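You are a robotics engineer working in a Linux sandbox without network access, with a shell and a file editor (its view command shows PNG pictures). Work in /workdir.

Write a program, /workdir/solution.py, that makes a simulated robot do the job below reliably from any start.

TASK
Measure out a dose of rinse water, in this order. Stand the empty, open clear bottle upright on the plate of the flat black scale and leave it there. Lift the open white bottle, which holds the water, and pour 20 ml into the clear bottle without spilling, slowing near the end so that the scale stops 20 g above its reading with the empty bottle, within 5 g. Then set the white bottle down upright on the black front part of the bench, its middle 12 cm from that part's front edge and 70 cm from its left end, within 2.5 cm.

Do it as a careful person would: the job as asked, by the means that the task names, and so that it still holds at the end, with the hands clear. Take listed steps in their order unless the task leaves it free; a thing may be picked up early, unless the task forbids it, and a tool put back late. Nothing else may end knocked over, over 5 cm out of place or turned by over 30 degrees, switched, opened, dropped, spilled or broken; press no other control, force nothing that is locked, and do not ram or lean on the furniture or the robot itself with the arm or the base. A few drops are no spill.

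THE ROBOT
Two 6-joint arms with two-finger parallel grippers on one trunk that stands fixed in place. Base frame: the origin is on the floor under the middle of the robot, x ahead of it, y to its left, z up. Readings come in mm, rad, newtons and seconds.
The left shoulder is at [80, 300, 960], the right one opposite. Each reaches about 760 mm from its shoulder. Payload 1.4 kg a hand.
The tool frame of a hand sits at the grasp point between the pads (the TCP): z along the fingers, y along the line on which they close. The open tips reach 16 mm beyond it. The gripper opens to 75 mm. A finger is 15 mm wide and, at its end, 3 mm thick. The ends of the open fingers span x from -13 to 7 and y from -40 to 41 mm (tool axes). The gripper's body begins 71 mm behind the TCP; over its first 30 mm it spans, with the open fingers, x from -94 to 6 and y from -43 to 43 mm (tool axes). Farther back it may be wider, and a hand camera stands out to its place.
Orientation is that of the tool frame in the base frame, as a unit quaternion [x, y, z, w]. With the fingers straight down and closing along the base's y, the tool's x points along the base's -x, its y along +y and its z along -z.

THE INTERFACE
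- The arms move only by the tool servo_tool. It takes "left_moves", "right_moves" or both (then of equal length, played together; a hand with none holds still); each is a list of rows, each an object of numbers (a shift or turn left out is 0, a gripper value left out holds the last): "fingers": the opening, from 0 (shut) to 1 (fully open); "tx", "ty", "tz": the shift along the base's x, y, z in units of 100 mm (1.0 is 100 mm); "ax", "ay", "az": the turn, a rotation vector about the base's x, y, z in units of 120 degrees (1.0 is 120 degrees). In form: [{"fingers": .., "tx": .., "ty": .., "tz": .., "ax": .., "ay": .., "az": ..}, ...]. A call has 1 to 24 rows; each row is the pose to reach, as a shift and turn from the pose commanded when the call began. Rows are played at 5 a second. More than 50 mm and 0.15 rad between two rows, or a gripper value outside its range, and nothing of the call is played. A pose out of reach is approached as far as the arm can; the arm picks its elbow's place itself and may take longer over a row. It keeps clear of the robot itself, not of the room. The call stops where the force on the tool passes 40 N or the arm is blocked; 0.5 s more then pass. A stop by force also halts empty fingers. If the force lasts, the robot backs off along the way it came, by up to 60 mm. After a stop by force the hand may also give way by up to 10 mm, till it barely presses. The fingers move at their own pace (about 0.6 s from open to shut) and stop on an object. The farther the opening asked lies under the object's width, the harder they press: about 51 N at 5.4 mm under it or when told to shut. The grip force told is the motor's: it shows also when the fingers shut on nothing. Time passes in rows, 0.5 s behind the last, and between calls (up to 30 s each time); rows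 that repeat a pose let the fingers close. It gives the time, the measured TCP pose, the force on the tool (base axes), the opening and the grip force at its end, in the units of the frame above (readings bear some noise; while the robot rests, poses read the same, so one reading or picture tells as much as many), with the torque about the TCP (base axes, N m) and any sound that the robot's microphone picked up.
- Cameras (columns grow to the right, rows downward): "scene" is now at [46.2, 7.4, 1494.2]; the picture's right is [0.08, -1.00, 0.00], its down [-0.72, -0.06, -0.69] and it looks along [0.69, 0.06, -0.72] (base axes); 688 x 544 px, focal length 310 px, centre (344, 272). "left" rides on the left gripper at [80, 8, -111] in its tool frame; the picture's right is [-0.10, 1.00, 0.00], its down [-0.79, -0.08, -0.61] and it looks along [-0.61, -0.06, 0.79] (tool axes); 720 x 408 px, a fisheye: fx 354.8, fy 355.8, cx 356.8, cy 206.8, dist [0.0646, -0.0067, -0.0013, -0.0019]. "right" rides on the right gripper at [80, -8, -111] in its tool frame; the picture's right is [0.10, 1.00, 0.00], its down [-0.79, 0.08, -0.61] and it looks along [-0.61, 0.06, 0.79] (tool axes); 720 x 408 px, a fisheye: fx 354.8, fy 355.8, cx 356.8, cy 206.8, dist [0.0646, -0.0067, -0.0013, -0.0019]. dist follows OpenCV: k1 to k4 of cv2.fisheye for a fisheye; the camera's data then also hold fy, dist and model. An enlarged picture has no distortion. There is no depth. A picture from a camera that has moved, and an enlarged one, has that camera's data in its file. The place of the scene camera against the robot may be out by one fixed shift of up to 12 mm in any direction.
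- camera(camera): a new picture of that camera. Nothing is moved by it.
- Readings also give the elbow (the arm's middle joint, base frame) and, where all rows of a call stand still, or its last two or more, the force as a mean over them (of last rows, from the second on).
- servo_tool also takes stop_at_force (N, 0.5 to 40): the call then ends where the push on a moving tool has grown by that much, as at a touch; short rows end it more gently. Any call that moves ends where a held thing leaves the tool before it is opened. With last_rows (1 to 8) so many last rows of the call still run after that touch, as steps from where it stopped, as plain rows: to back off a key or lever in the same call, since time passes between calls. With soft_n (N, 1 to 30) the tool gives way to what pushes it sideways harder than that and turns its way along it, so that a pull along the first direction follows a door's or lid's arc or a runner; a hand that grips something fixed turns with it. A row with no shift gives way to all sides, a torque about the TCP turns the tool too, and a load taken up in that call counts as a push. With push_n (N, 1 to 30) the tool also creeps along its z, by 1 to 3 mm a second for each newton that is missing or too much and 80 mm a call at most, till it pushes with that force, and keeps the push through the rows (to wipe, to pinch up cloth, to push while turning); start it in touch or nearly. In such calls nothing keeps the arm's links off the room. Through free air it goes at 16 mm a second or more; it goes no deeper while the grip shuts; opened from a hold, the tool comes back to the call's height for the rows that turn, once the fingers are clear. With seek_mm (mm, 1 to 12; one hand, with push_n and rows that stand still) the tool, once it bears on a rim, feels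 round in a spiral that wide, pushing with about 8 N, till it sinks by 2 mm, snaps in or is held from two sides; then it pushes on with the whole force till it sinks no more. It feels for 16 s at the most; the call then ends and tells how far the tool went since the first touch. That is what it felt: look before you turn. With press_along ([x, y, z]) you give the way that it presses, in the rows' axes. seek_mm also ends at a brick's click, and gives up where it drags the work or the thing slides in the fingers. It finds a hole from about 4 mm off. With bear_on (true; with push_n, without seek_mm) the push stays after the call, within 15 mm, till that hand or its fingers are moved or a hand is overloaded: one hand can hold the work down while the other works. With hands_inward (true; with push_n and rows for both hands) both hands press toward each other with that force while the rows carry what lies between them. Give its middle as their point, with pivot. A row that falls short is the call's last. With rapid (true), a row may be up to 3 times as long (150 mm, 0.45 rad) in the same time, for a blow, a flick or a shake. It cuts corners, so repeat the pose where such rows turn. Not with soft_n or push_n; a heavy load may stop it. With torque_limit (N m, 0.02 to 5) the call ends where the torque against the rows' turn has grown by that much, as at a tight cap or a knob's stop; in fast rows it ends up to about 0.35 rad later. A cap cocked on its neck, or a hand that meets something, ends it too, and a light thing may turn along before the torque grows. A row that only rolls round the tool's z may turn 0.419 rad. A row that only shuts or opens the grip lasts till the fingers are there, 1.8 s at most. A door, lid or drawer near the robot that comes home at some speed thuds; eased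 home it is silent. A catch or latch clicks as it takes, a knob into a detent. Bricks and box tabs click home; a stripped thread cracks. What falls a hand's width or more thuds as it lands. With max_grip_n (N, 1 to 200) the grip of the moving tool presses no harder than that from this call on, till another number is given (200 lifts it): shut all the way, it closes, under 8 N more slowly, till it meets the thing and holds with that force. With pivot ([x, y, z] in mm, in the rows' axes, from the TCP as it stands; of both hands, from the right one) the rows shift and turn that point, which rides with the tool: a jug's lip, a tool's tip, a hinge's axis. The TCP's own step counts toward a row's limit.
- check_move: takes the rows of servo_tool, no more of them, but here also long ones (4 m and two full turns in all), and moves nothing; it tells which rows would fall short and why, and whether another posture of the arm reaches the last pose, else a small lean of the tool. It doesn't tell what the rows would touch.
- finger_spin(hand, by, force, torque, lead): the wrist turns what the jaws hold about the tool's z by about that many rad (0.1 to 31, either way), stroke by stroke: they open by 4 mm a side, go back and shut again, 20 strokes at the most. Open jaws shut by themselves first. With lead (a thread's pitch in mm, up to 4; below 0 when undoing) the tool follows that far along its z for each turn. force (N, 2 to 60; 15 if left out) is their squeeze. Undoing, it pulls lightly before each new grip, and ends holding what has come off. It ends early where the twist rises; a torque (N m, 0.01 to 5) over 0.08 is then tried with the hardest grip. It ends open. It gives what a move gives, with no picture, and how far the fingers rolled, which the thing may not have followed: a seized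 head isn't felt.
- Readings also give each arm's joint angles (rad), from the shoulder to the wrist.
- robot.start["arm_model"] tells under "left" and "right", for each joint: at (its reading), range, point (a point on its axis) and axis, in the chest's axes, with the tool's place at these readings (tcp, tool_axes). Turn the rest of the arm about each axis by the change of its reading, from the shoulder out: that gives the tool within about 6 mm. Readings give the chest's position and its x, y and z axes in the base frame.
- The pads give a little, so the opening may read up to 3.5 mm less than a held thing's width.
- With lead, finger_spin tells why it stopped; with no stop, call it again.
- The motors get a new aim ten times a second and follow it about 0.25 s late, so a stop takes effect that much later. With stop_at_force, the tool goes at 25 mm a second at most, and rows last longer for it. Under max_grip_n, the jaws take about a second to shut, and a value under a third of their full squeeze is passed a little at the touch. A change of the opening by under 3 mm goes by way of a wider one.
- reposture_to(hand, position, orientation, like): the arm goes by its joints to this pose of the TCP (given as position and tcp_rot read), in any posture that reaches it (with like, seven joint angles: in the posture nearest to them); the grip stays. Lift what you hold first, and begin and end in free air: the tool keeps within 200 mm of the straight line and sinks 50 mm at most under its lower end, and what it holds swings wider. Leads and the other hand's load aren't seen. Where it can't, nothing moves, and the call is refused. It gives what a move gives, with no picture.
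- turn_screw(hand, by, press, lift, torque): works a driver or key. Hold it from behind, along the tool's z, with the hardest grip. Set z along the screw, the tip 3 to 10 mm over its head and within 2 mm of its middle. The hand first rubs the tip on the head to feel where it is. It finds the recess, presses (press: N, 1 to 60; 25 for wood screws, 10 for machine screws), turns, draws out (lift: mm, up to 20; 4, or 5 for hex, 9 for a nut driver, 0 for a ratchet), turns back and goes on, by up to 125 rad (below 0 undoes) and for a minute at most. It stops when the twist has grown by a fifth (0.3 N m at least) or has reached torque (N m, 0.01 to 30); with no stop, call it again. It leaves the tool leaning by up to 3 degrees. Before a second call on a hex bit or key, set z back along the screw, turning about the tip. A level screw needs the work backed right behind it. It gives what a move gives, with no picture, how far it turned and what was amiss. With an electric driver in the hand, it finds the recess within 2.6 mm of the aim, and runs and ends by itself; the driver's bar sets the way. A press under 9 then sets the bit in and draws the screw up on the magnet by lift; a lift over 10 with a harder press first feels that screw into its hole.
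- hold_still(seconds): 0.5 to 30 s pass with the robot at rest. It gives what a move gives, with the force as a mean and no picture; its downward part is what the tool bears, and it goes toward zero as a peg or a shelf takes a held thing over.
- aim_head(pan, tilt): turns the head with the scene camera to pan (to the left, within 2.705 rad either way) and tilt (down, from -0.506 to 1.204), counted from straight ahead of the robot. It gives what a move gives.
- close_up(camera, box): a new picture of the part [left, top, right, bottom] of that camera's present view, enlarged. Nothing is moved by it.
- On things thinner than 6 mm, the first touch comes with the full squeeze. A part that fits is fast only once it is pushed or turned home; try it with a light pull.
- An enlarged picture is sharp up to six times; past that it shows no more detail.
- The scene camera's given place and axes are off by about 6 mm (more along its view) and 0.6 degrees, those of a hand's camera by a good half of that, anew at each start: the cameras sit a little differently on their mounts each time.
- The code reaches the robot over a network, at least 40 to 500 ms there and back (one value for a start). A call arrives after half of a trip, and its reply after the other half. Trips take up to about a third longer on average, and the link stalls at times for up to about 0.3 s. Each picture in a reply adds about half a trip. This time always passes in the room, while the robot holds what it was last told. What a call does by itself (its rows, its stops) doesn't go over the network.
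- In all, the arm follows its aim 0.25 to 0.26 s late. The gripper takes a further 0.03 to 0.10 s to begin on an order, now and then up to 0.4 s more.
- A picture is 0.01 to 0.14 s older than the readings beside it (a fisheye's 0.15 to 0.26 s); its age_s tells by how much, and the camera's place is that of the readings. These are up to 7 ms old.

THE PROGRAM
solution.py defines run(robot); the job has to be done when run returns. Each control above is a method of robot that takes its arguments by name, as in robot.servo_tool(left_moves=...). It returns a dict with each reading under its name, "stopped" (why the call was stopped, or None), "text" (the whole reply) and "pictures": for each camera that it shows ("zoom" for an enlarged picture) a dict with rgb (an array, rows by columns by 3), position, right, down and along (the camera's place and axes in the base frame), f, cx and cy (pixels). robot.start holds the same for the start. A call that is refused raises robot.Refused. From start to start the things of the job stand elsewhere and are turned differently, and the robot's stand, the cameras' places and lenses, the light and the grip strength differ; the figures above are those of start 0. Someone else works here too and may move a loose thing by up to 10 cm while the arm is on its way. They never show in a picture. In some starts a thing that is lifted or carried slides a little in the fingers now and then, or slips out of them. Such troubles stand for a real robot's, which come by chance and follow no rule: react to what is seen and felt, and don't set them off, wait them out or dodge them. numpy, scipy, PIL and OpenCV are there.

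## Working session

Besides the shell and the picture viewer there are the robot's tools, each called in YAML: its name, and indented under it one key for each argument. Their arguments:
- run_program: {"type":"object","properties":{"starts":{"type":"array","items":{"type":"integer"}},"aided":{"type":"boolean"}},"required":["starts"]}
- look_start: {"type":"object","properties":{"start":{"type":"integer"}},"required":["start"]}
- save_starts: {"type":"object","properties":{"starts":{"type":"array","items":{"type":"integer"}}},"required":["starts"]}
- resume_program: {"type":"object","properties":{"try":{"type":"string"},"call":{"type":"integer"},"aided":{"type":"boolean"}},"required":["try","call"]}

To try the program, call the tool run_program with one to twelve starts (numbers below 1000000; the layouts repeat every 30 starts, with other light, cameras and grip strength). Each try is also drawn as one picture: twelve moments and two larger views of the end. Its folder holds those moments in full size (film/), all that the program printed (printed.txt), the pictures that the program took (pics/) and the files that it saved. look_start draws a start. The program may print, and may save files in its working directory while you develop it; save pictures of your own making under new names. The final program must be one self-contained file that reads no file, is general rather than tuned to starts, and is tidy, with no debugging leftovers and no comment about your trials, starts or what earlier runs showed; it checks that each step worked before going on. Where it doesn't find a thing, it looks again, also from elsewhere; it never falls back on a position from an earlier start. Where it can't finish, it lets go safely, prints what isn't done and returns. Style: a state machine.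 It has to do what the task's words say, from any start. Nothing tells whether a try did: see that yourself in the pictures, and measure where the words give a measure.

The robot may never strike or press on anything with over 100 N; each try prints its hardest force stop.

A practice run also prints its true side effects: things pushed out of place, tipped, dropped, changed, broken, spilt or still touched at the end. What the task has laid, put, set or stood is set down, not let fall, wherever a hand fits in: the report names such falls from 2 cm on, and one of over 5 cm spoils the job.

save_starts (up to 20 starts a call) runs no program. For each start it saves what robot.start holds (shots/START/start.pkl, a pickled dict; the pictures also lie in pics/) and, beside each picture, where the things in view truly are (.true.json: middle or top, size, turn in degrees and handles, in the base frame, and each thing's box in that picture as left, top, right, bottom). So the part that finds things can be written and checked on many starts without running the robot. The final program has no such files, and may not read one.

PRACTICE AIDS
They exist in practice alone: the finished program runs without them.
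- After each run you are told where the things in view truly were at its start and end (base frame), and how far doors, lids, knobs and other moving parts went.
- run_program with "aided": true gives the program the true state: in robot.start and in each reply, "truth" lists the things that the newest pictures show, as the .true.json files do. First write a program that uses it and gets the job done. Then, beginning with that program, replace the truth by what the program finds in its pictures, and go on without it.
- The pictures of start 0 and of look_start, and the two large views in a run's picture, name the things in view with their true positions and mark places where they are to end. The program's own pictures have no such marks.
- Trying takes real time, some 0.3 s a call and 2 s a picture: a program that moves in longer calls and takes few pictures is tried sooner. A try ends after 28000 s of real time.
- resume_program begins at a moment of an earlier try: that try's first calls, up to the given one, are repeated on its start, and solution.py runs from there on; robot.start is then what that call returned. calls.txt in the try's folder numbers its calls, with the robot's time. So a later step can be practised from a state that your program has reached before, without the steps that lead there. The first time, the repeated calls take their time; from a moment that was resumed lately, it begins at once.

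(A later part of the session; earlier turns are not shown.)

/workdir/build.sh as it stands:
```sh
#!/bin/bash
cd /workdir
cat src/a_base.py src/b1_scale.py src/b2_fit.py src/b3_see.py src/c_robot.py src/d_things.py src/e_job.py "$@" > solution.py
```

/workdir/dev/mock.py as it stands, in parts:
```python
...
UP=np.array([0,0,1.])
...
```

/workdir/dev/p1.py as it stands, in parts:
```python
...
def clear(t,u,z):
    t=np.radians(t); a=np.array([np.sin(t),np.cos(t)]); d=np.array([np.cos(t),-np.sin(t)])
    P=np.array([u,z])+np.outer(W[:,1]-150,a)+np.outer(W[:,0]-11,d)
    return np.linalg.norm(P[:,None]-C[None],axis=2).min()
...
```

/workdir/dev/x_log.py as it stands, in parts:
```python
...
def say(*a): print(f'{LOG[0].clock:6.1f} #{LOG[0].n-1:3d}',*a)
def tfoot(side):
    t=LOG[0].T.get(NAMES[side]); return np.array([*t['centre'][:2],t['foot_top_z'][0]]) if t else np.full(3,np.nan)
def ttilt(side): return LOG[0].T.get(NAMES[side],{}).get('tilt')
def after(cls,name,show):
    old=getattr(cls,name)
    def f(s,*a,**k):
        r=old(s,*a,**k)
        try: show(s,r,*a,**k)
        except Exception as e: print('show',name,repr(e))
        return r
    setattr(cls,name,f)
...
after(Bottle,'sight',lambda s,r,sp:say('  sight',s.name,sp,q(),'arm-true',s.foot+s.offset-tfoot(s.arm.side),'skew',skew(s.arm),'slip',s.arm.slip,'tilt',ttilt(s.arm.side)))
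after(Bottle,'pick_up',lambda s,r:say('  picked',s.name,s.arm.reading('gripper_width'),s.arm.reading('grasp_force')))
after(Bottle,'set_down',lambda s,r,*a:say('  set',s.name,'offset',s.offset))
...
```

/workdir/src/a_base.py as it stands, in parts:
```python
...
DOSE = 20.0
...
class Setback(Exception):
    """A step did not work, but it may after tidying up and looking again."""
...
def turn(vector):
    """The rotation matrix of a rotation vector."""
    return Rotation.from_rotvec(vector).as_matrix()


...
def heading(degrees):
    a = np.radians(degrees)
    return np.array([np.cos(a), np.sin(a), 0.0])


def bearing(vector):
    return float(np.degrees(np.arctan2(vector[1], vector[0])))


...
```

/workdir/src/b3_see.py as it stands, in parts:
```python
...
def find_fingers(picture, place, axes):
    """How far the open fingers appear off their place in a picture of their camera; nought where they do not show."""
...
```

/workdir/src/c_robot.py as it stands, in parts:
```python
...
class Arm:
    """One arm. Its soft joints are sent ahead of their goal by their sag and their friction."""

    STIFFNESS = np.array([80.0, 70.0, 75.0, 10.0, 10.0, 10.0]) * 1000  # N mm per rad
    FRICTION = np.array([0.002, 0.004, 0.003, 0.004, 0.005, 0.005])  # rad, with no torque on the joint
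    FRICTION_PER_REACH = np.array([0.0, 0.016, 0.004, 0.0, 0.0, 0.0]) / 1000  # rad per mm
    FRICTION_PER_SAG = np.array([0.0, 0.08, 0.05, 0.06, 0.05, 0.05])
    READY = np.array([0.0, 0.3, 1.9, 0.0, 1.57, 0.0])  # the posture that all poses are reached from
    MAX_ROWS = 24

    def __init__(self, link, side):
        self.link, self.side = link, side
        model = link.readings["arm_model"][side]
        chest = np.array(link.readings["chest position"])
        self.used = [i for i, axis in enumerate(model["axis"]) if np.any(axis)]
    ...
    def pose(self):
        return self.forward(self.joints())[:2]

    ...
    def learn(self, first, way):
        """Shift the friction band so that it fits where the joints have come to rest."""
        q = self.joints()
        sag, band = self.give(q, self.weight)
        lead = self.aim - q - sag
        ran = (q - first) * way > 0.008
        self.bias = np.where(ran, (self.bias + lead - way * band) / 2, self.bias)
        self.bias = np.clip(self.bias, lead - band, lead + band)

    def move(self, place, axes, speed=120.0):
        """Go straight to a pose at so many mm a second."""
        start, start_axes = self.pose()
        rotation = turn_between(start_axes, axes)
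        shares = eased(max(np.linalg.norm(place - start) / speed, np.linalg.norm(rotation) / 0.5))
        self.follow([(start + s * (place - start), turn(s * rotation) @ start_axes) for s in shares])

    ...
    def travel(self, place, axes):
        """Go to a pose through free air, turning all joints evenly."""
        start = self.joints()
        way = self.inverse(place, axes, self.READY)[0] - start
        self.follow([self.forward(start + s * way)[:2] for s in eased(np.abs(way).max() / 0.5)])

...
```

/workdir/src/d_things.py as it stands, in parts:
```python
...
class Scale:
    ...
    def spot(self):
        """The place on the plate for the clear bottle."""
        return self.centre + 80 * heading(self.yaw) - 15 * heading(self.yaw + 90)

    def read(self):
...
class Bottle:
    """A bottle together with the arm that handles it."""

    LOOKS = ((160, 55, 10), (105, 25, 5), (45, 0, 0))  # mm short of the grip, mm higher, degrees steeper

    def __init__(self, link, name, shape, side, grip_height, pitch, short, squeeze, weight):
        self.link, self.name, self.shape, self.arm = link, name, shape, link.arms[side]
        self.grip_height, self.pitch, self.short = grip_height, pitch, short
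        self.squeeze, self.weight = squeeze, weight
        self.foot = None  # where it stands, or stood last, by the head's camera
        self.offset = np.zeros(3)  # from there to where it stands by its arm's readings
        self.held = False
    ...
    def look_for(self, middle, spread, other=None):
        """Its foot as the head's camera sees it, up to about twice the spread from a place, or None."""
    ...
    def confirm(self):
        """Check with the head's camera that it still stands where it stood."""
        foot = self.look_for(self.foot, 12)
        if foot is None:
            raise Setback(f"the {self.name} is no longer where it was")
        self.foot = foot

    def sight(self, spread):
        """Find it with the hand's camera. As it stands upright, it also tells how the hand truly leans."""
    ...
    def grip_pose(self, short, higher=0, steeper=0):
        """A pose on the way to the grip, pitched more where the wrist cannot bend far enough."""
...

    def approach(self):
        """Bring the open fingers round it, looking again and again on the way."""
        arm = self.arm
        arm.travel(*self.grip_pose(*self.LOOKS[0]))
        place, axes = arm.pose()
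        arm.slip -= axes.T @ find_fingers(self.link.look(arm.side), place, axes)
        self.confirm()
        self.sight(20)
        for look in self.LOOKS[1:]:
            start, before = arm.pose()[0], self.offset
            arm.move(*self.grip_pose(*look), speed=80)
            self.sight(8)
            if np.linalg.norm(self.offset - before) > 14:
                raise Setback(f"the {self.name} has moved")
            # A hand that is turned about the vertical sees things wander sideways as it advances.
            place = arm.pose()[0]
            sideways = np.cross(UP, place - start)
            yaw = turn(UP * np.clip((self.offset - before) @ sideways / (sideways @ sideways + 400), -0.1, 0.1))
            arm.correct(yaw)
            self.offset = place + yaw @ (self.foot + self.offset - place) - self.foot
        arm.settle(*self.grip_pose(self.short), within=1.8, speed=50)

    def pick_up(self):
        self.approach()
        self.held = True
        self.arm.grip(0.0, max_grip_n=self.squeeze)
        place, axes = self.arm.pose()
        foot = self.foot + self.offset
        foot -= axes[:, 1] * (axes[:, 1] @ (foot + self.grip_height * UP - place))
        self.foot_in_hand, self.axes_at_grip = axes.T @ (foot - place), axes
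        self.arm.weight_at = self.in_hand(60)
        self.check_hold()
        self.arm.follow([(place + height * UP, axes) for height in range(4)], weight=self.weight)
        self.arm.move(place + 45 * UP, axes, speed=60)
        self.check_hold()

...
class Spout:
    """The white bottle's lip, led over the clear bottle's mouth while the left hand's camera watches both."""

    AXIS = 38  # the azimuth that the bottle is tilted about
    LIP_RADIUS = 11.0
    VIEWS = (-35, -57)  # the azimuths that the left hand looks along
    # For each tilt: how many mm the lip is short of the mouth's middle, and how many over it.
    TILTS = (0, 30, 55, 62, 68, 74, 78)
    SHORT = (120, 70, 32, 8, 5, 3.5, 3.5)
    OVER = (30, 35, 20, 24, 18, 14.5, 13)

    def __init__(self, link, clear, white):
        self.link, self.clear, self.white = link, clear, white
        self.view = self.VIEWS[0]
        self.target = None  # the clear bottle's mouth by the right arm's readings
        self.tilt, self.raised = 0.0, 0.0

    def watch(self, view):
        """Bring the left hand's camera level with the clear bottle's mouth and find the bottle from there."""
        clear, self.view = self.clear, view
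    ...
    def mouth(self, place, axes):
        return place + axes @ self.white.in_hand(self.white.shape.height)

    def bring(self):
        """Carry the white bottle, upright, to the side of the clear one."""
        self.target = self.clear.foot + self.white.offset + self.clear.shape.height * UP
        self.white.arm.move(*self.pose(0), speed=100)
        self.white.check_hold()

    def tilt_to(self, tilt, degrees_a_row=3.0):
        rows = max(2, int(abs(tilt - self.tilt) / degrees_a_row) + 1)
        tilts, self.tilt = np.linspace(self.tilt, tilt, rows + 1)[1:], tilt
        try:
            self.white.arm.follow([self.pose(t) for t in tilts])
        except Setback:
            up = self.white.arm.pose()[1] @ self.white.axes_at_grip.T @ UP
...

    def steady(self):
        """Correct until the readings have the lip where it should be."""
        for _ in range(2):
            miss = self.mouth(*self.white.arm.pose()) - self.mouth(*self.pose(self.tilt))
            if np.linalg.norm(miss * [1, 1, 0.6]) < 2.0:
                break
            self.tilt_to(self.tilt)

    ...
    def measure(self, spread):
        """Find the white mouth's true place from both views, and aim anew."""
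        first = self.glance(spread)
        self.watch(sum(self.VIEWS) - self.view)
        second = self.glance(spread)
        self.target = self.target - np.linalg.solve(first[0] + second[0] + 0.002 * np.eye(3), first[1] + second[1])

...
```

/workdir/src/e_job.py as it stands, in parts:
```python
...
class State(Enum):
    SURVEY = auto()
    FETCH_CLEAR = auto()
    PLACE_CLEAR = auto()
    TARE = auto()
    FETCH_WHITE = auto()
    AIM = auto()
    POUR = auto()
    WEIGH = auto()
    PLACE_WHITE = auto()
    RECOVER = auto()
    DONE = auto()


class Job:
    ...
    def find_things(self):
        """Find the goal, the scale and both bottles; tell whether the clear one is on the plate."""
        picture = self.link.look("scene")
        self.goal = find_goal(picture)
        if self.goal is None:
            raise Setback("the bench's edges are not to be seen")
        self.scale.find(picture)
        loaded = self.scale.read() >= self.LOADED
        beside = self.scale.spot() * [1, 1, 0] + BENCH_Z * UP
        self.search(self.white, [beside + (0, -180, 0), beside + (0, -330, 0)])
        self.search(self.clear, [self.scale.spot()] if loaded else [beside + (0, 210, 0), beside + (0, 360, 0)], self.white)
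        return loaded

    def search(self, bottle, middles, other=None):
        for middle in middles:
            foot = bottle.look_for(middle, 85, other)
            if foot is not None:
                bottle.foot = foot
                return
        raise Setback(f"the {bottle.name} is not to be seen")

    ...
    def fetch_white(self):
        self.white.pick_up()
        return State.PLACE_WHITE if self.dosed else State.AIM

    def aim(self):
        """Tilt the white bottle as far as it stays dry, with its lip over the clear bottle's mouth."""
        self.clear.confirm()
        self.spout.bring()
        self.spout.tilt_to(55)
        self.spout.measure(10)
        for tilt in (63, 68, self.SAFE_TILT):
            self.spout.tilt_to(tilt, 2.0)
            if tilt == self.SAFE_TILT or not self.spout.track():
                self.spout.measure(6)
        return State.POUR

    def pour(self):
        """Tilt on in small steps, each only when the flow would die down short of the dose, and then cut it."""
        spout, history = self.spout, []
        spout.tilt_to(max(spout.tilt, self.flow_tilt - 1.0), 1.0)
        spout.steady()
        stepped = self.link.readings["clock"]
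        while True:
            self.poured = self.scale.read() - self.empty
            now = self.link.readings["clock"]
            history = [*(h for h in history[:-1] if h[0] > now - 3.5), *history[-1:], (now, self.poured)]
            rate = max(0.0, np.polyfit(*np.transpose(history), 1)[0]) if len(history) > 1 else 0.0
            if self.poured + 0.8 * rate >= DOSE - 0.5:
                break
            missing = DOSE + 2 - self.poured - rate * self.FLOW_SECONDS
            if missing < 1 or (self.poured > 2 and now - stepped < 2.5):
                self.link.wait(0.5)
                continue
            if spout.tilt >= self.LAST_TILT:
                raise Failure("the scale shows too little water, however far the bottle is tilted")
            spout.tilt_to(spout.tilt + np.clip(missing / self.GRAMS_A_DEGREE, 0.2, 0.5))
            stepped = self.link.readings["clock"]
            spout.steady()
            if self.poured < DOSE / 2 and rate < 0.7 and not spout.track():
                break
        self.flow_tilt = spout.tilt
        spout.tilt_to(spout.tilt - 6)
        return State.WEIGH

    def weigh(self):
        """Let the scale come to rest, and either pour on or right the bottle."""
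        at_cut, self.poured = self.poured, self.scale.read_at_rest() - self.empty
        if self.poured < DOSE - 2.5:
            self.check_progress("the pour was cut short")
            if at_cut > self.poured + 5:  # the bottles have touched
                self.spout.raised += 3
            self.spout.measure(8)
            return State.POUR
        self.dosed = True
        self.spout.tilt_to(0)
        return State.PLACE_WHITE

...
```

```bash
cd /workdir; python - <<'EOF'
def sub(p,*pairs):
    s=open(p).read()
    for a,b in pairs:
        assert a in s,(p,a); s=s.replace(a,b)
    open(p,'w').write(s)
sub('src/c_robot.py',
 ("[0.002, 0.004, 0.003, 0.004, 0.005, 0.005]","[0.0035, 0.004, 0.0055, 0.0075, 0.0045, 0.0045]"),
 ("[0.0, 0.08, 0.05, 0.06, 0.05, 0.05]","[0.0, 0.08, 0.03, 0.0, 0.05, 0.05]"),
 ("(self.bias + lead - way * band) / 2, self.bias)","self.bias / 2 + (lead - way * band) / 4, self.bias)"))
s=open('src/d_things.py').read()
a=s.index("    def approach(self):"); b=s.index("    def pick_up(self):")
s=s[:a]+'''    def advance(self, short):
        """Go on toward the grip without working the wrist, whose play would throw the fingers sideways."""
        place, axes = self.arm.pose()
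        foot = self.foot + self.offset
        azimuth = bearing(foot - self.arm.base)
        axes = turn(UP * np.radians(azimuth - bearing(place - self.arm.base))) @ axes
        self.arm.move(foot + self.grip_height * UP - short * heading(azimuth), axes, speed=50)

    def off_centre(self):
        """Look again, and tell how far it stands aside of the fingers' way."""
        before = self.offset
        self.sight(8)
        if np.linalg.norm(self.offset - before) > 15:
            raise Setback(f"the {self.name} has moved")
        place = self.arm.pose()[0]
        return abs((self.foot + self.offset - place) @ heading(bearing(place - self.arm.base) + 90))

    def approach(self):
        """Bring the open fingers round it, looking again and again on the way."""
        arm = self.arm
        arm.travel(*self.grip_pose(*self.LOOKS[0]))
        place, axes = arm.pose()
        arm.slip -= axes.T @ find_fingers(self.link.look(arm.side), place, axes)
        self.confirm()
        self.sight(20)
        for look in self.LOOKS[1:]:
            arm.move(*self.grip_pose(*look), speed=80)
            self.off_centre()
        for _ in range(4):
            self.advance(28)
            if self.off_centre() < 2:
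                break
        self.advance(self.short)

'''+s[b:]
s=s.replace("LOOKS = ((160, 55, 10), (105, 25, 5), (45, 0, 0))","LOOKS = ((160, 55, 10), (110, 25, 5), (62, 0, 0))")
s=s.replace('''    # For each tilt: how many mm the lip is short of the mouth's middle, and how many over it.
    TILTS = (0, 30, 55, 62, 68, 74, 78)
    SHORT = (120, 70, 32, 8, 5, 3.5, 3.5)
    OVER = (30, 35, 20, 24, 18, 14.5, 13)
''','''    # For each tilt: how many mm the lip is short of the mouth's middle, and how many over it.
    # A trickle clings to the neck and falls behind the lip, so the lip ends low and past the middle.
    TILTS = (0, 30, 55, 62, 68, 72, 75, 78)
    SHORT = (120, 70, 32, 9, 5, 2, -0.5, -2)
    OVER = (30, 35, 20, 24, 17, 13, 10.5, 9.5)
''')
s=s.replace('''    def steady(self):''','''    def cut(self):
        """Tilt back to stop the flow. The joints' play lets the lip slip forward then, so it is also drawn back."""
        self.target = self.target - 5 * heading(self.AXIS + 90) + 3 * UP
        self.tilt_to(63)

    def steady(self):''')
s=s.replace("miss * [1, 1, 0.6]","miss * [1, 1, 0.7]")
open('src/d_things.py','w').write(s)
sub('src/e_job.py',
 ("    AIM = auto()\n","    BRING = auto()\n    AIM = auto()\n"),
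 ("return State.PLACE_WHITE if self.dosed else State.AIM","return State.PLACE_WHITE if self.dosed else State.BRING"),
 ('''    def aim(self):
        """Tilt the white bottle as far as it stays dry, with its lip over the clear bottle's mouth."""
        self.clear.confirm()
        self.spout.bring()
        self.spout.tilt_to(55)
        self.spout.measure(10)
        for tilt''','''    def bring(self):
        """Bring the white bottle's mouth, half tilted, into the left camera's view, well clear of the other bottle."""
        self.clear.confirm()
        self.spout.watch(self.spout.view)
        self.spout.bring()
        self.spout.tilt_to(55)
        self.spout.measure(10)
        return State.AIM

    def aim(self):
        """Tilt it as far as no water runs, with its lip over the clear bottle's mouth."""
        for tilt'''),
 ("self.flow_tilt - 1.0), 1.0)","self.flow_tilt - 1.5), 1.0)"),
 (">= DOSE - 0.5:",">= DOSE:"),
 ("spout.tilt_to(spout.tilt - 6)","spout.cut()"),
 ('''                self.spout.raised += 3
            self.spout.measure(8)
            return State.POUR''','''                self.spout.raised += 2
            return State.AIM'''),
 ('''        self.search(self.white, [beside + (0, -180, 0), beside + (0, -330, 0)])
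        self.search(self.clear, [self.scale.spot()] if loaded else [beside + (0, 210, 0), beside + (0, 360, 0)], self.white)
''','''        right, left = [beside + (0, y, 0) for y in (-180, -330)], [beside + (0, y, 0) for y in (210, 360)]
        # The two outlines are much alike, so the bottle that is found first is hidden from the other's search.
        if loaded:
            self.search(self.clear, [self.scale.spot()], 35)
            self.search(self.white, right, 85, self.clear)
        else:
            self.search(self.white, right, 85)
            self.search(self.clear, left, 85, self.white)
'''),
 ("def search(self, bottle, middles, other=None):","def search(self, bottle, middles, spread, other=None):"),
 ("bottle.look_for(middle, 85, other)","bottle.look_for(middle, spread, other)"))
sub('dev/x_log.py',("after(Bottle,'pick_up'","after(Bottle,'off_centre',lambda s,r:say('    off centre %.1f'%r))\nafter(Bottle,'approach',lambda s,r:say('  approached; true foot',tfoot(s.arm.side),ttilt(s.arm.side),'was',s.was))\nafter(Bottle,'confirm',lambda s,r:setattr(s,'was',tfoot(s.arm.side)))\nafter(Bottle,'pick_up'"))
EOF
./build.sh dev/x_log.py; python dev/mock.py 2 0 | cut -c1-200 | awk '{print}' | head -30
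```

```text
0 232s 86p water 19.9 goal 1 gap 4.5 lip [-1.2  1.5  9.5]  | 
1 232s 86p water 21.3 goal 6 gap 3.9 lip [-1.4  1.7  9.5]  | 
2 231s 83p water 19.5 goal 2 gap 3.8 lip [-1.3  1.7  9.5]  | 
3 228s 82p water 19.0 goal 7 gap 4.1 lip [-1.4  1.7  9.5]  | 
4 230s 83p water 18.7 goal 3 gap 4.5 lip [-1.2  1.6  9.5]  | 
5 235s 88p water 20.1 goal 2 gap 4.4 lip [-1.4  1.7  9.5]  | 
6 227s 82p water 19.8 goal 2 gap 3.6 lip [-1.1  1.5  9.5]  | 
7 229s 83p water 19.8 goal 0 gap 3.8 lip [-1.4  1.7  9.5]  | 
8 231s 84p water 19.5 goal 4 gap 3.8 lip [-1.   1.4  9.5]  | 
9 228s 82p water 19.2 goal 2 gap 3.9 lip [-1.1  1.5  9.5]  | 
10 226s 83p water 17.4 goal 0 gap 4.3 lip [-1.3  1.7  9.5]  | 
11 227s 82p water 19.7 goal 0 gap 4.3 lip [-1.2  1.5  9.5]  | 
12 227s 83p water 19.4 goal 0 gap 4.6 lip [-1.2  1.5  9.5]  | 
13 229s 83p water 19.5 goal 4 gap 4.5 lip [-1.2  1.5  9.5]  | 
14 234s 87p water 20.4 goal 8 gap 3.9 lip [-1.4  1.7  9.5]  | 
15 230s 83p water 18.4 goal 5 gap 3.8 lip [-1.1  1.4  9.5]  | 
16 232s 86p water 20.6 goal 1 gap 4.5 lip [-1.3  1.6  9.5]  | 
17 229s 82p water 18.5 goal 1 gap 3.9 lip [-1.3  1.7  9.5]  | 
18 235s 87p water 20.3 goal 2 gap 4.5 lip [-1.1  1.5  9.5]  | 
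19 230s 83p water 19.5 goal 1 gap 4.7 lip [-1.3  1.6  9.5]  | 
20 230s 83p water 20.6 goal 3 gap 4.5 lip [-1.2  1.6  9.5]  | 
21 230s 83p water 21.3 goal 1 gap 4.3 lip [-1.3  1.6  9.5]  | 
22 230s 83p water 19.8 goal 10 gap 4.6 lip [-1.2  1.6  9.5]  | 
23 237s 88p water 20.5 goal 3 gap 3.6 lip [-1.4  1.7  9.5]  | 
24 231s 85p water 20.3 goal 5 gap 3.5 lip [-1.   1.4  9.5]  | 
25 231s 85p water 19.9 goal 1 gap 3.7 lip [-1.3  1.7  9.5]  | 
26 230s 83p water 18.3 goal 0 gap 3.8 lip [-1.4  1.7  9.5]  | 
27 233s 85p water 19.8 goal 5 gap 3.7 lip [-1.5  1.8  9.5]  | 
28 232s 86p water 20.3 goal 7 gap 4.3 lip [-1.3  1.7  9.5]  | 
29 229s 82p water 18.8 goal 1 gap 4.3 lip [-1.4  1.7  9.5]  | 
```

```bash
cd /workdir && ls && wc -l src/*.py solution.py && cat build.sh && ls runs | tail -20
```

```text
build.sh
dev
pics
runs
shots
solution.py
src
start0
tbl.py
v
   121 src/a_base.py
    77 src/b1_scale.py
   134 src/b2_fit.py
    52 src/b3_see.py
   253 src/c_robot.py
   299 src/d_things.py
   226 src/e_job.py
  1251 solution.py
  2413 total
#!/bin/bash
cd /workdir
cat src/a_base.py src/b1_scale.py src/b2_fit.py src/b3_see.py src/c_robot.py src/d_things.py src/e_job.py "$@" > solution.py
003_start0
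004_start0
005_start0
006_start0
007_start0
008_start0
009_start0
010_start1
010_start3
010_start8
011_start2
011_start4
012_start4
013_start4
```

```bash
cd /workdir && cat src/a_base.py src/c_robot.py
```

```text
"""Measure out a dose of rinse water on a scale.

The left hand stands the clear bottle on the scale and then watches its mouth. The right hand
pours from the white bottle while the head's camera reads the display, and sets that bottle down
at its goal. Things are found by fitting their outlines to the edges in the pictures.
"""

from enum import Enum, auto

import cv2
import numpy as np
from scipy.spatial.transform import Rotation

UP = np.array([0.0, 0.0, 1.0])

# Sizes of the things of the job, in mm.
BENCH_Z = 760.0
PLATE_Z = 778.0
BENCH_LENGTH = 1200.0
DISPLAY_SIZE = (24.4, 60.5)

# What the task asks for.
DOSE = 20.0
GOAL_FROM_FRONT = 120.0
GOAL_FROM_LEFT = 700.0


class Setback(Exception):
    """A step did not work, but it may after tidying up and looking again."""


class Failure(Exception):
    """A step did not work, and trying again would do harm."""


# ---------------------------------------------------------------- geometry

def unit(v):
    return v / np.linalg.norm(v, axis=-1, keepdims=True)


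def turn(vector):
    """The rotation matrix of a rotation vector."""
    return Rotation.from_rotvec(vector).as_matrix()


def turn_between(start, end):
    """The rotation vector that takes one orientation to another."""
    return Rotation.from_matrix(end @ start.T).as_rotvec()


def heading(degrees):
    a = np.radians(degrees)
    return np.array([np.cos(a), np.sin(a), 0.0])


def bearing(vector):
    return float(np.degrees(np.arctan2(vector[1], vector[0])))


def hand_axes(azimuth, pitch):
    """Tool axes for fingers that point along an azimuth, pitched down, and close level."""
    p = np.radians(pitch)
    z = heading(azimuth) * np.cos(p) - UP * np.sin(p)
    y = heading(azimuth + 90)
    return np.column_stack([np.cross(y, z), y, z])


class Picture:
    """A picture with its camera."""

    def __init__(self, data):
        self.rgb = np.asarray(data["rgb"])
        self.height, self.width = self.rgb.shape[:2]
        self.origin = np.array(data["position"], float)
        rows = np.array([data["right"], data["down"], data["along"]], float)
        self.axes = Rotation.from_matrix(rows).as_matrix()
        self.focal = np.array([data["f"], data.get("fy", data["f"])], float)
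        self.centre = np.array([data["cx"], data["cy"]], float) - 0.5
        self.fisheye = data["dist"] if data.get("model") == "fisheye" else None
        self.seen = np.ones((self.height, self.width), np.float32)

    def project(self, points):
        local = (np.asarray(points, float) - self.origin) @ self.axes.T
        if self.fisheye is None:
            return self.centre + self.focal * local[..., :2] / np.maximum(local[..., 2:], 1.0)
        off = np.maximum(np.linalg.norm(local[..., :2], axis=-1, keepdims=True), 1e-9)
        angle = np.arctan2(off, local[..., 2:])
        bent = angle * (1 + sum(k * angle ** (2 * i + 2) for i, k in enumerate(self.fisheye)))
        return self.centre + self.focal * local[..., :2] / off * bent

    def on_level(self, pixels, z):
        """Where the rays through pixels meet the level plane at height z."""
        flat = (np.asarray(pixels, float) - self.centre) / self.focal
        rays = np.concatenate([flat, np.ones_like(flat[..., :1])], axis=-1) @ self.axes
        return self.origin + rays * (z - self.origin[2]) / rays[..., 2:]

    def contains(self, pixels, margin=0):
        return np.all((pixels >= margin) & (pixels <= np.array([self.width, self.height]) - 1 - margin), axis=-1)

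    def hide(self, corners, margin):
        """Leave what lies within a polygon, and so many mm round it, out of all fitting."""
        border = np.linspace(corners, np.roll(corners, -1, axis=0), 6, axis=1).reshape(-1, 3)
        polygon = np.clip(self.project(border), -8000, 8000).astype(np.int32)
        cv2.fillPoly(self.seen, [polygon], 0)
        cv2.polylines(self.seen, [polygon], True, 0, max(1, int(2 * margin * self.pixels_per_mm(border))))

    def pixels_per_mm(self, points):
        return self.focal[0] / np.linalg.norm(points - self.origin, axis=-1).mean()

    def grey(self):
        return cv2.cvtColor(self.rgb, cv2.COLOR_RGB2GRAY).astype(np.float32)


def sample(image, pixels):
    """The image's values at an array of (column, row) places."""
    flat = np.asarray(pixels, np.float32).reshape(-1, 2)
    count = len(flat)
    flat = np.concatenate([flat, np.zeros((-count % 1024, 2), np.float32)]).reshape(-1, 1024, 2)
    values = cv2.remap(image, flat, None, cv2.INTER_LINEAR, borderMode=cv2.BORDER_REPLICATE)
    return values.reshape(-1, *image.shape[2:])[:count].reshape(*np.shape(pixels)[:-1], *image.shape[2:])


# ---------------------------------------------------------------- the robot

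def eased(seconds):
    """The share of a move that is done after each of its rows, for a gentle start and end."""
    rows = int(5 * seconds) + 1
    t = np.arange(1, rows + 1) / rows
    return t - 0.6 * np.sin(2 * np.pi * t) / (2 * np.pi)


class Link:
    """The robot's controls, with the newest readings and the cameras' present views."""

    def __init__(self, robot):
        self.robot = robot
        self.readings = dict(robot.start)
        self.lenses = {name: Picture(data) for name, data in robot.start["pictures"].items()}
        self.arms = {side: Arm(self, side) for side in ("left", "right")}
        self.mounts = {}
        for side, arm in self.arms.items():
            place, axes = arm.pose()
            lens = self.lenses[side]
            self.mounts[side] = (axes.T @ (lens.origin - place), lens.axes @ axes)

    def call(self, control, **arguments):
        try:
            reply = getattr(self.robot, control)(**arguments)
        except self.robot.Refused as refusal:
            raise Setback(f"{control} was refused: {refusal}") from refusal
        self.readings.update(reply)
        return reply

    def wait(self, seconds):
        self.call("hold_still", seconds=seconds)

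    def look(self, camera):
        self.lenses[camera] = self.picture(camera, self.call("camera", camera=camera)["pictures"][camera])
        return self.lenses[camera]

    def picture(self, camera, data):
        picture = Picture(data)
        if camera in self.arms:
            self.arms[camera].true_up(picture)
        return picture

    def close_up(self, camera, points, margin):
        """An enlarged picture that takes in the points and a margin of so many mm round them."""
        lens = self.lenses[camera]
        if camera in self.arms:
            place, axes = self.arms[camera].pose()
            offset, mounted = self.mounts[camera]
            lens.origin, lens.axes = place + axes @ offset, mounted @ axes.T
        points = np.atleast_2d(points)
        pixels = lens.project(points)
        pad = margin * lens.focal[0] / np.linalg.norm(points - lens.origin, axis=1).min()
        full = np.array([lens.width, lens.height])
        size = np.minimum(np.ptp(pixels, axis=0) + 2 * pad, full)
        low = np.clip((pixels.min(axis=0) + pixels.max(axis=0) - size) / 2, 0, full - size)
        box = [int(v) for v in (*low, *(low + size))]
        return self.picture(camera, self.call("close_up", camera=camera, box=box)["pictures"]["zoom"])


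class Arm:
    """One arm. Its soft joints are sent ahead of their goal by their sag and their friction."""

    STIFFNESS = np.array([80.0, 70.0, 75.0, 10.0, 10.0, 10.0]) * 1000  # N mm per rad
    FRICTION = np.array([0.0035, 0.004, 0.0055, 0.0075, 0.0045, 0.0045])  # rad, with no torque on the joint
    FRICTION_PER_REACH = np.array([0.0, 0.016, 0.004, 0.0, 0.0, 0.0]) / 1000  # rad per mm
    FRICTION_PER_SAG = np.array([0.0, 0.08, 0.03, 0.0, 0.05, 0.05])
    READY = np.array([0.0, 0.3, 1.9, 0.0, 1.57, 0.0])  # the posture that all poses are reached from
    MAX_ROWS = 24

    def __init__(self, link, side):
        self.link, self.side = link, side
        model = link.readings["arm_model"][side]
        chest = np.array(link.readings["chest position"])
        self.used = [i for i, axis in enumerate(model["axis"]) if np.any(axis)]
        self.points = np.array(model["point"])[self.used] + chest
        self.joint_axes = unit(np.array(model["axis"])[self.used])
        self.zero = np.array(model["at"])[self.used]
        self.limits = np.array(model["range"])[self.used]
        self.tcp = np.array(model["tcp"]) + chest
        self.tool = Rotation.from_matrix(np.array(model["tool_axes"]).T).as_matrix()
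        self.skew = np.eye(3)  # how the hand is truly turned against its readings, in its own axes
        self.slip = np.zeros(3)  # how its camera truly lies against the given place, in the same axes
        self.base = self.points[0]
        self.aim = self.joints()
        self.bias = np.zeros(6)
        self.weight, self.weight_at = 0.0, np.zeros(3)

    def reading(self, name):
        return self.link.readings[f"{self.side}_{name}"]

    def forward(self, q):
        """The tool's place and axes at joint angles q, and its Jacobian."""
        axes, shift, points, spins = np.eye(3), np.zeros(3), [], []
        turns = Rotation.from_rotvec(self.joint_axes * (q - self.zero)[:, None]).as_matrix()
        for point, axis, rotation in zip(self.points, self.joint_axes, turns):
            points.append(axes @ point + shift)
            spins.append(axes @ axis)
            shift = shift + axes @ (point - rotation @ point)
            axes = axes @ rotation
        place = axes @ self.tcp + shift
        jacobian = np.vstack([np.cross(spins, place - np.array(points)).T, np.array(spins).T])
        return place, axes @ self.tool @ self.skew, jacobian

    def inverse(self, place, axes, q):
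        """The joint angles near q that come nearest to a pose, and by how many mm they miss it."""
        scale = np.array([1, 1, 1, 200, 200, 200.0])
        low, high = self.limits[:, 0] + 0.04, self.limits[:, 1] - 0.04
        low[2] = 0.42
        for _ in range(40):
            at, turned, jacobian = self.forward(q)
            miss = np.concatenate([place - at, turn_between(turned, axes)]) * scale
            if np.linalg.norm(miss) < 0.02:
                break
            jacobian = jacobian * scale[:, None]
            step = np.linalg.solve(jacobian.T @ jacobian + 25 * np.eye(6), jacobian.T @ miss)
            q = np.clip(q + step / max(1.0, np.abs(step).max() / 0.3), low, high)
        return q, np.linalg.norm(miss)

    def reaches(self, place, axes):
        return self.inverse(place, axes, self.READY)[1] < 1.0

    def joints(self):
        """The joint angles, sharpened by the finer reading of the tool's place."""
        q = np.array(self.reading("joint angles"))[self.used]
        place, _, jacobian = self.forward(q)
        return q + np.linalg.pinv(jacobian[:3], rcond=0.1) @ (self.reading("position") - place)

    def pose(self):
        return self.forward(self.joints())[:2]

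    def correct(self, rotation):
        """Take note that the hand is truly turned so much from where it was believed to be."""
        axes = self.pose()[1]
        self.skew = self.skew @ axes.T @ rotation @ axes

    def true_up(self, picture):
        """Put a picture of this hand's camera where that camera truly is."""
        place, axes = self.pose()
        rotation = axes @ self.skew @ axes.T
        picture.origin = place + rotation @ (picture.origin - place) + axes @ self.slip
        picture.axes = picture.axes @ rotation.T

    def give(self, q, weight):
        """How far the joints sag under a held weight, and half the width of their friction band."""
        place, axes, jacobian = self.forward(q)
        force = weight * UP
        sag = jacobian.T @ np.concatenate([force, np.cross(axes @ self.weight_at, force)]) / self.STIFFNESS
        reach = np.linalg.norm((place - self.base)[:2])
        return sag, self.FRICTION + self.FRICTION_PER_REACH * reach + self.FRICTION_PER_SAG * np.abs(sag)

    def follow(self, poses, weight=None):
        """Take the tool through poses, one a row, while the held weight changes to the given one."""
        weights = np.linspace(self.weight, self.weight if weight is None else weight, len(poses) + 1)[1:]
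        first = before = q = self.joints()
        sag, band = self.give(q, self.weight)
        play = np.clip(self.aim - q - sag - self.bias, -band, band)
        aims = []
        for (place, axes), held in zip(poses, weights):
            goal, miss = self.inverse(place, axes, q)
            if miss > 15:
                raise Setback(f"the {self.side} arm cannot reach {np.round(place)}")
            sag, band = self.give(goal, held)
            play = np.clip(play + 4 * (goal - q), -band, band)
            aims.append(goal + sag + self.bias + play)
            before, q = (q, goal) if np.abs(goal - q).max() > 1e-4 else (before, goal)
        self.send(aims)
        self.weight = weights[-1]
        self.learn(first, np.sign(q - before))

    def send(self, aims, fingers=None, **options):
        """Send joint aims as rows of servo_tool, split up where a row would be too long."""
        steps, last = [], self.aim
        for aim in aims:
            (a, a_axes, _), (b, b_axes, _) = self.forward(last), self.forward(aim)
            parts = int(max(np.linalg.norm(b - a) / 46, np.linalg.norm(turn_between(a_axes, b_axes)) / 0.14)) + 1
            steps += list(np.linspace(last, aim, parts + 1)[1:])
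            last = aim
        for start in range(0, len(steps), self.MAX_ROWS):
            origin, origin_axes, _ = self.forward(self.aim)
            batch, rows = steps[start:start + self.MAX_ROWS], []
            for aim in batch:
                place, axes, _ = self.forward(aim)
                values = [*(place - origin) / 100, *turn_between(origin_axes, axes) / np.radians(120)]
                row = dict(zip(("tx", "ty", "tz", "ax", "ay", "az"), map(float, values)))
                rows.append(row if fingers is None else {**row, "fingers": fingers})
            reply = self.link.call("servo_tool", **{f"{self.side}_moves": rows}, **options)
            self.aim = batch[-1]
            if reply["stopped"]:
                self.aim, self.bias = self.joints(), np.zeros(6)
                raise Setback(f"the {self.side} arm was stopped: {reply['stopped']}")

    def learn(self, first, way):
        """Shift the friction band so that it fits where the joints have come to rest."""
        q = self.joints()
        sag, band = self.give(q, self.weight)
        lead = self.aim - q - sag
        ran = (q - first) * way > 0.008
        self.bias = np.where(ran, self.bias / 2 + (lead - way * band) / 4, self.bias)
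        self.bias = np.clip(self.bias, lead - band, lead + band)

    def move(self, place, axes, speed=120.0):
        """Go straight to a pose at so many mm a second."""
        start, start_axes = self.pose()
        rotation = turn_between(start_axes, axes)
        shares = eased(max(np.linalg.norm(place - start) / speed, np.linalg.norm(rotation) / 0.5))
        self.follow([(start + s * (place - start), turn(s * rotation) @ start_axes) for s in shares])

    def settle(self, place, axes, within, speed=120.0):
        """Go straight to a pose and correct until the readings are within so many mm of it."""
        for _ in range(4):
            self.move(place, axes, speed)
            if np.linalg.norm(self.pose()[0] - place) <= within:
                break

    def travel(self, place, axes):
        """Go to a pose through free air, turning all joints evenly."""
        start = self.joints()
        way = self.inverse(place, axes, self.READY)[0] - start
        self.follow([self.forward(start + s * way)[:2] for s in eased(np.abs(way).max() / 0.5)])

    def touch_down(self, place, axes):
        """Lower the held thing round the place where it should land, until the tool stays behind its aim."""
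        least, bias = np.inf, self.bias
        for height in range(14, -31, -4):
            self.follow([(place + height * UP, axes)] * 2)
            self.bias = bias
            lag = self.pose()[0][2] - place[2] - height
            least = min(least, lag)
            if lag - least > 5.5:
                return self.follow([(self.pose()[0], axes)] * 2, weight=0.0)
        raise Setback(f"the {self.side} hand found nothing to set its load on")

    def park(self):
        """Draw the hand straight back and up, and swing it aside, where it hides nothing from the head."""
        azimuth = 70 if self.side == "left" else -70
        parked = (self.base + 290 * heading(azimuth)) * [1, 1, 0] + 1000 * UP
        place, axes = self.pose()
        if np.linalg.norm(place - parked) < 30:
            return
        facing = bearing(axes[:, 1]) - 90
        back = np.clip(np.linalg.norm((place - self.base)[:2]) - 330, 0, 90)
        if back > 5:
            self.move(place - back * heading(facing) + back / 2 * UP, axes, speed=80)
        self.move(self.pose()[0] * [1, 1, 0] + 1000 * UP, hand_axes(facing, 35), speed=150)
        self.travel(parked, hand_axes(azimuth, 35))

    def grip(self, fingers, **options):
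        """Work the fingers while the arm stands still."""
        self.send([self.aim] * 5, fingers=fingers, **options)
```

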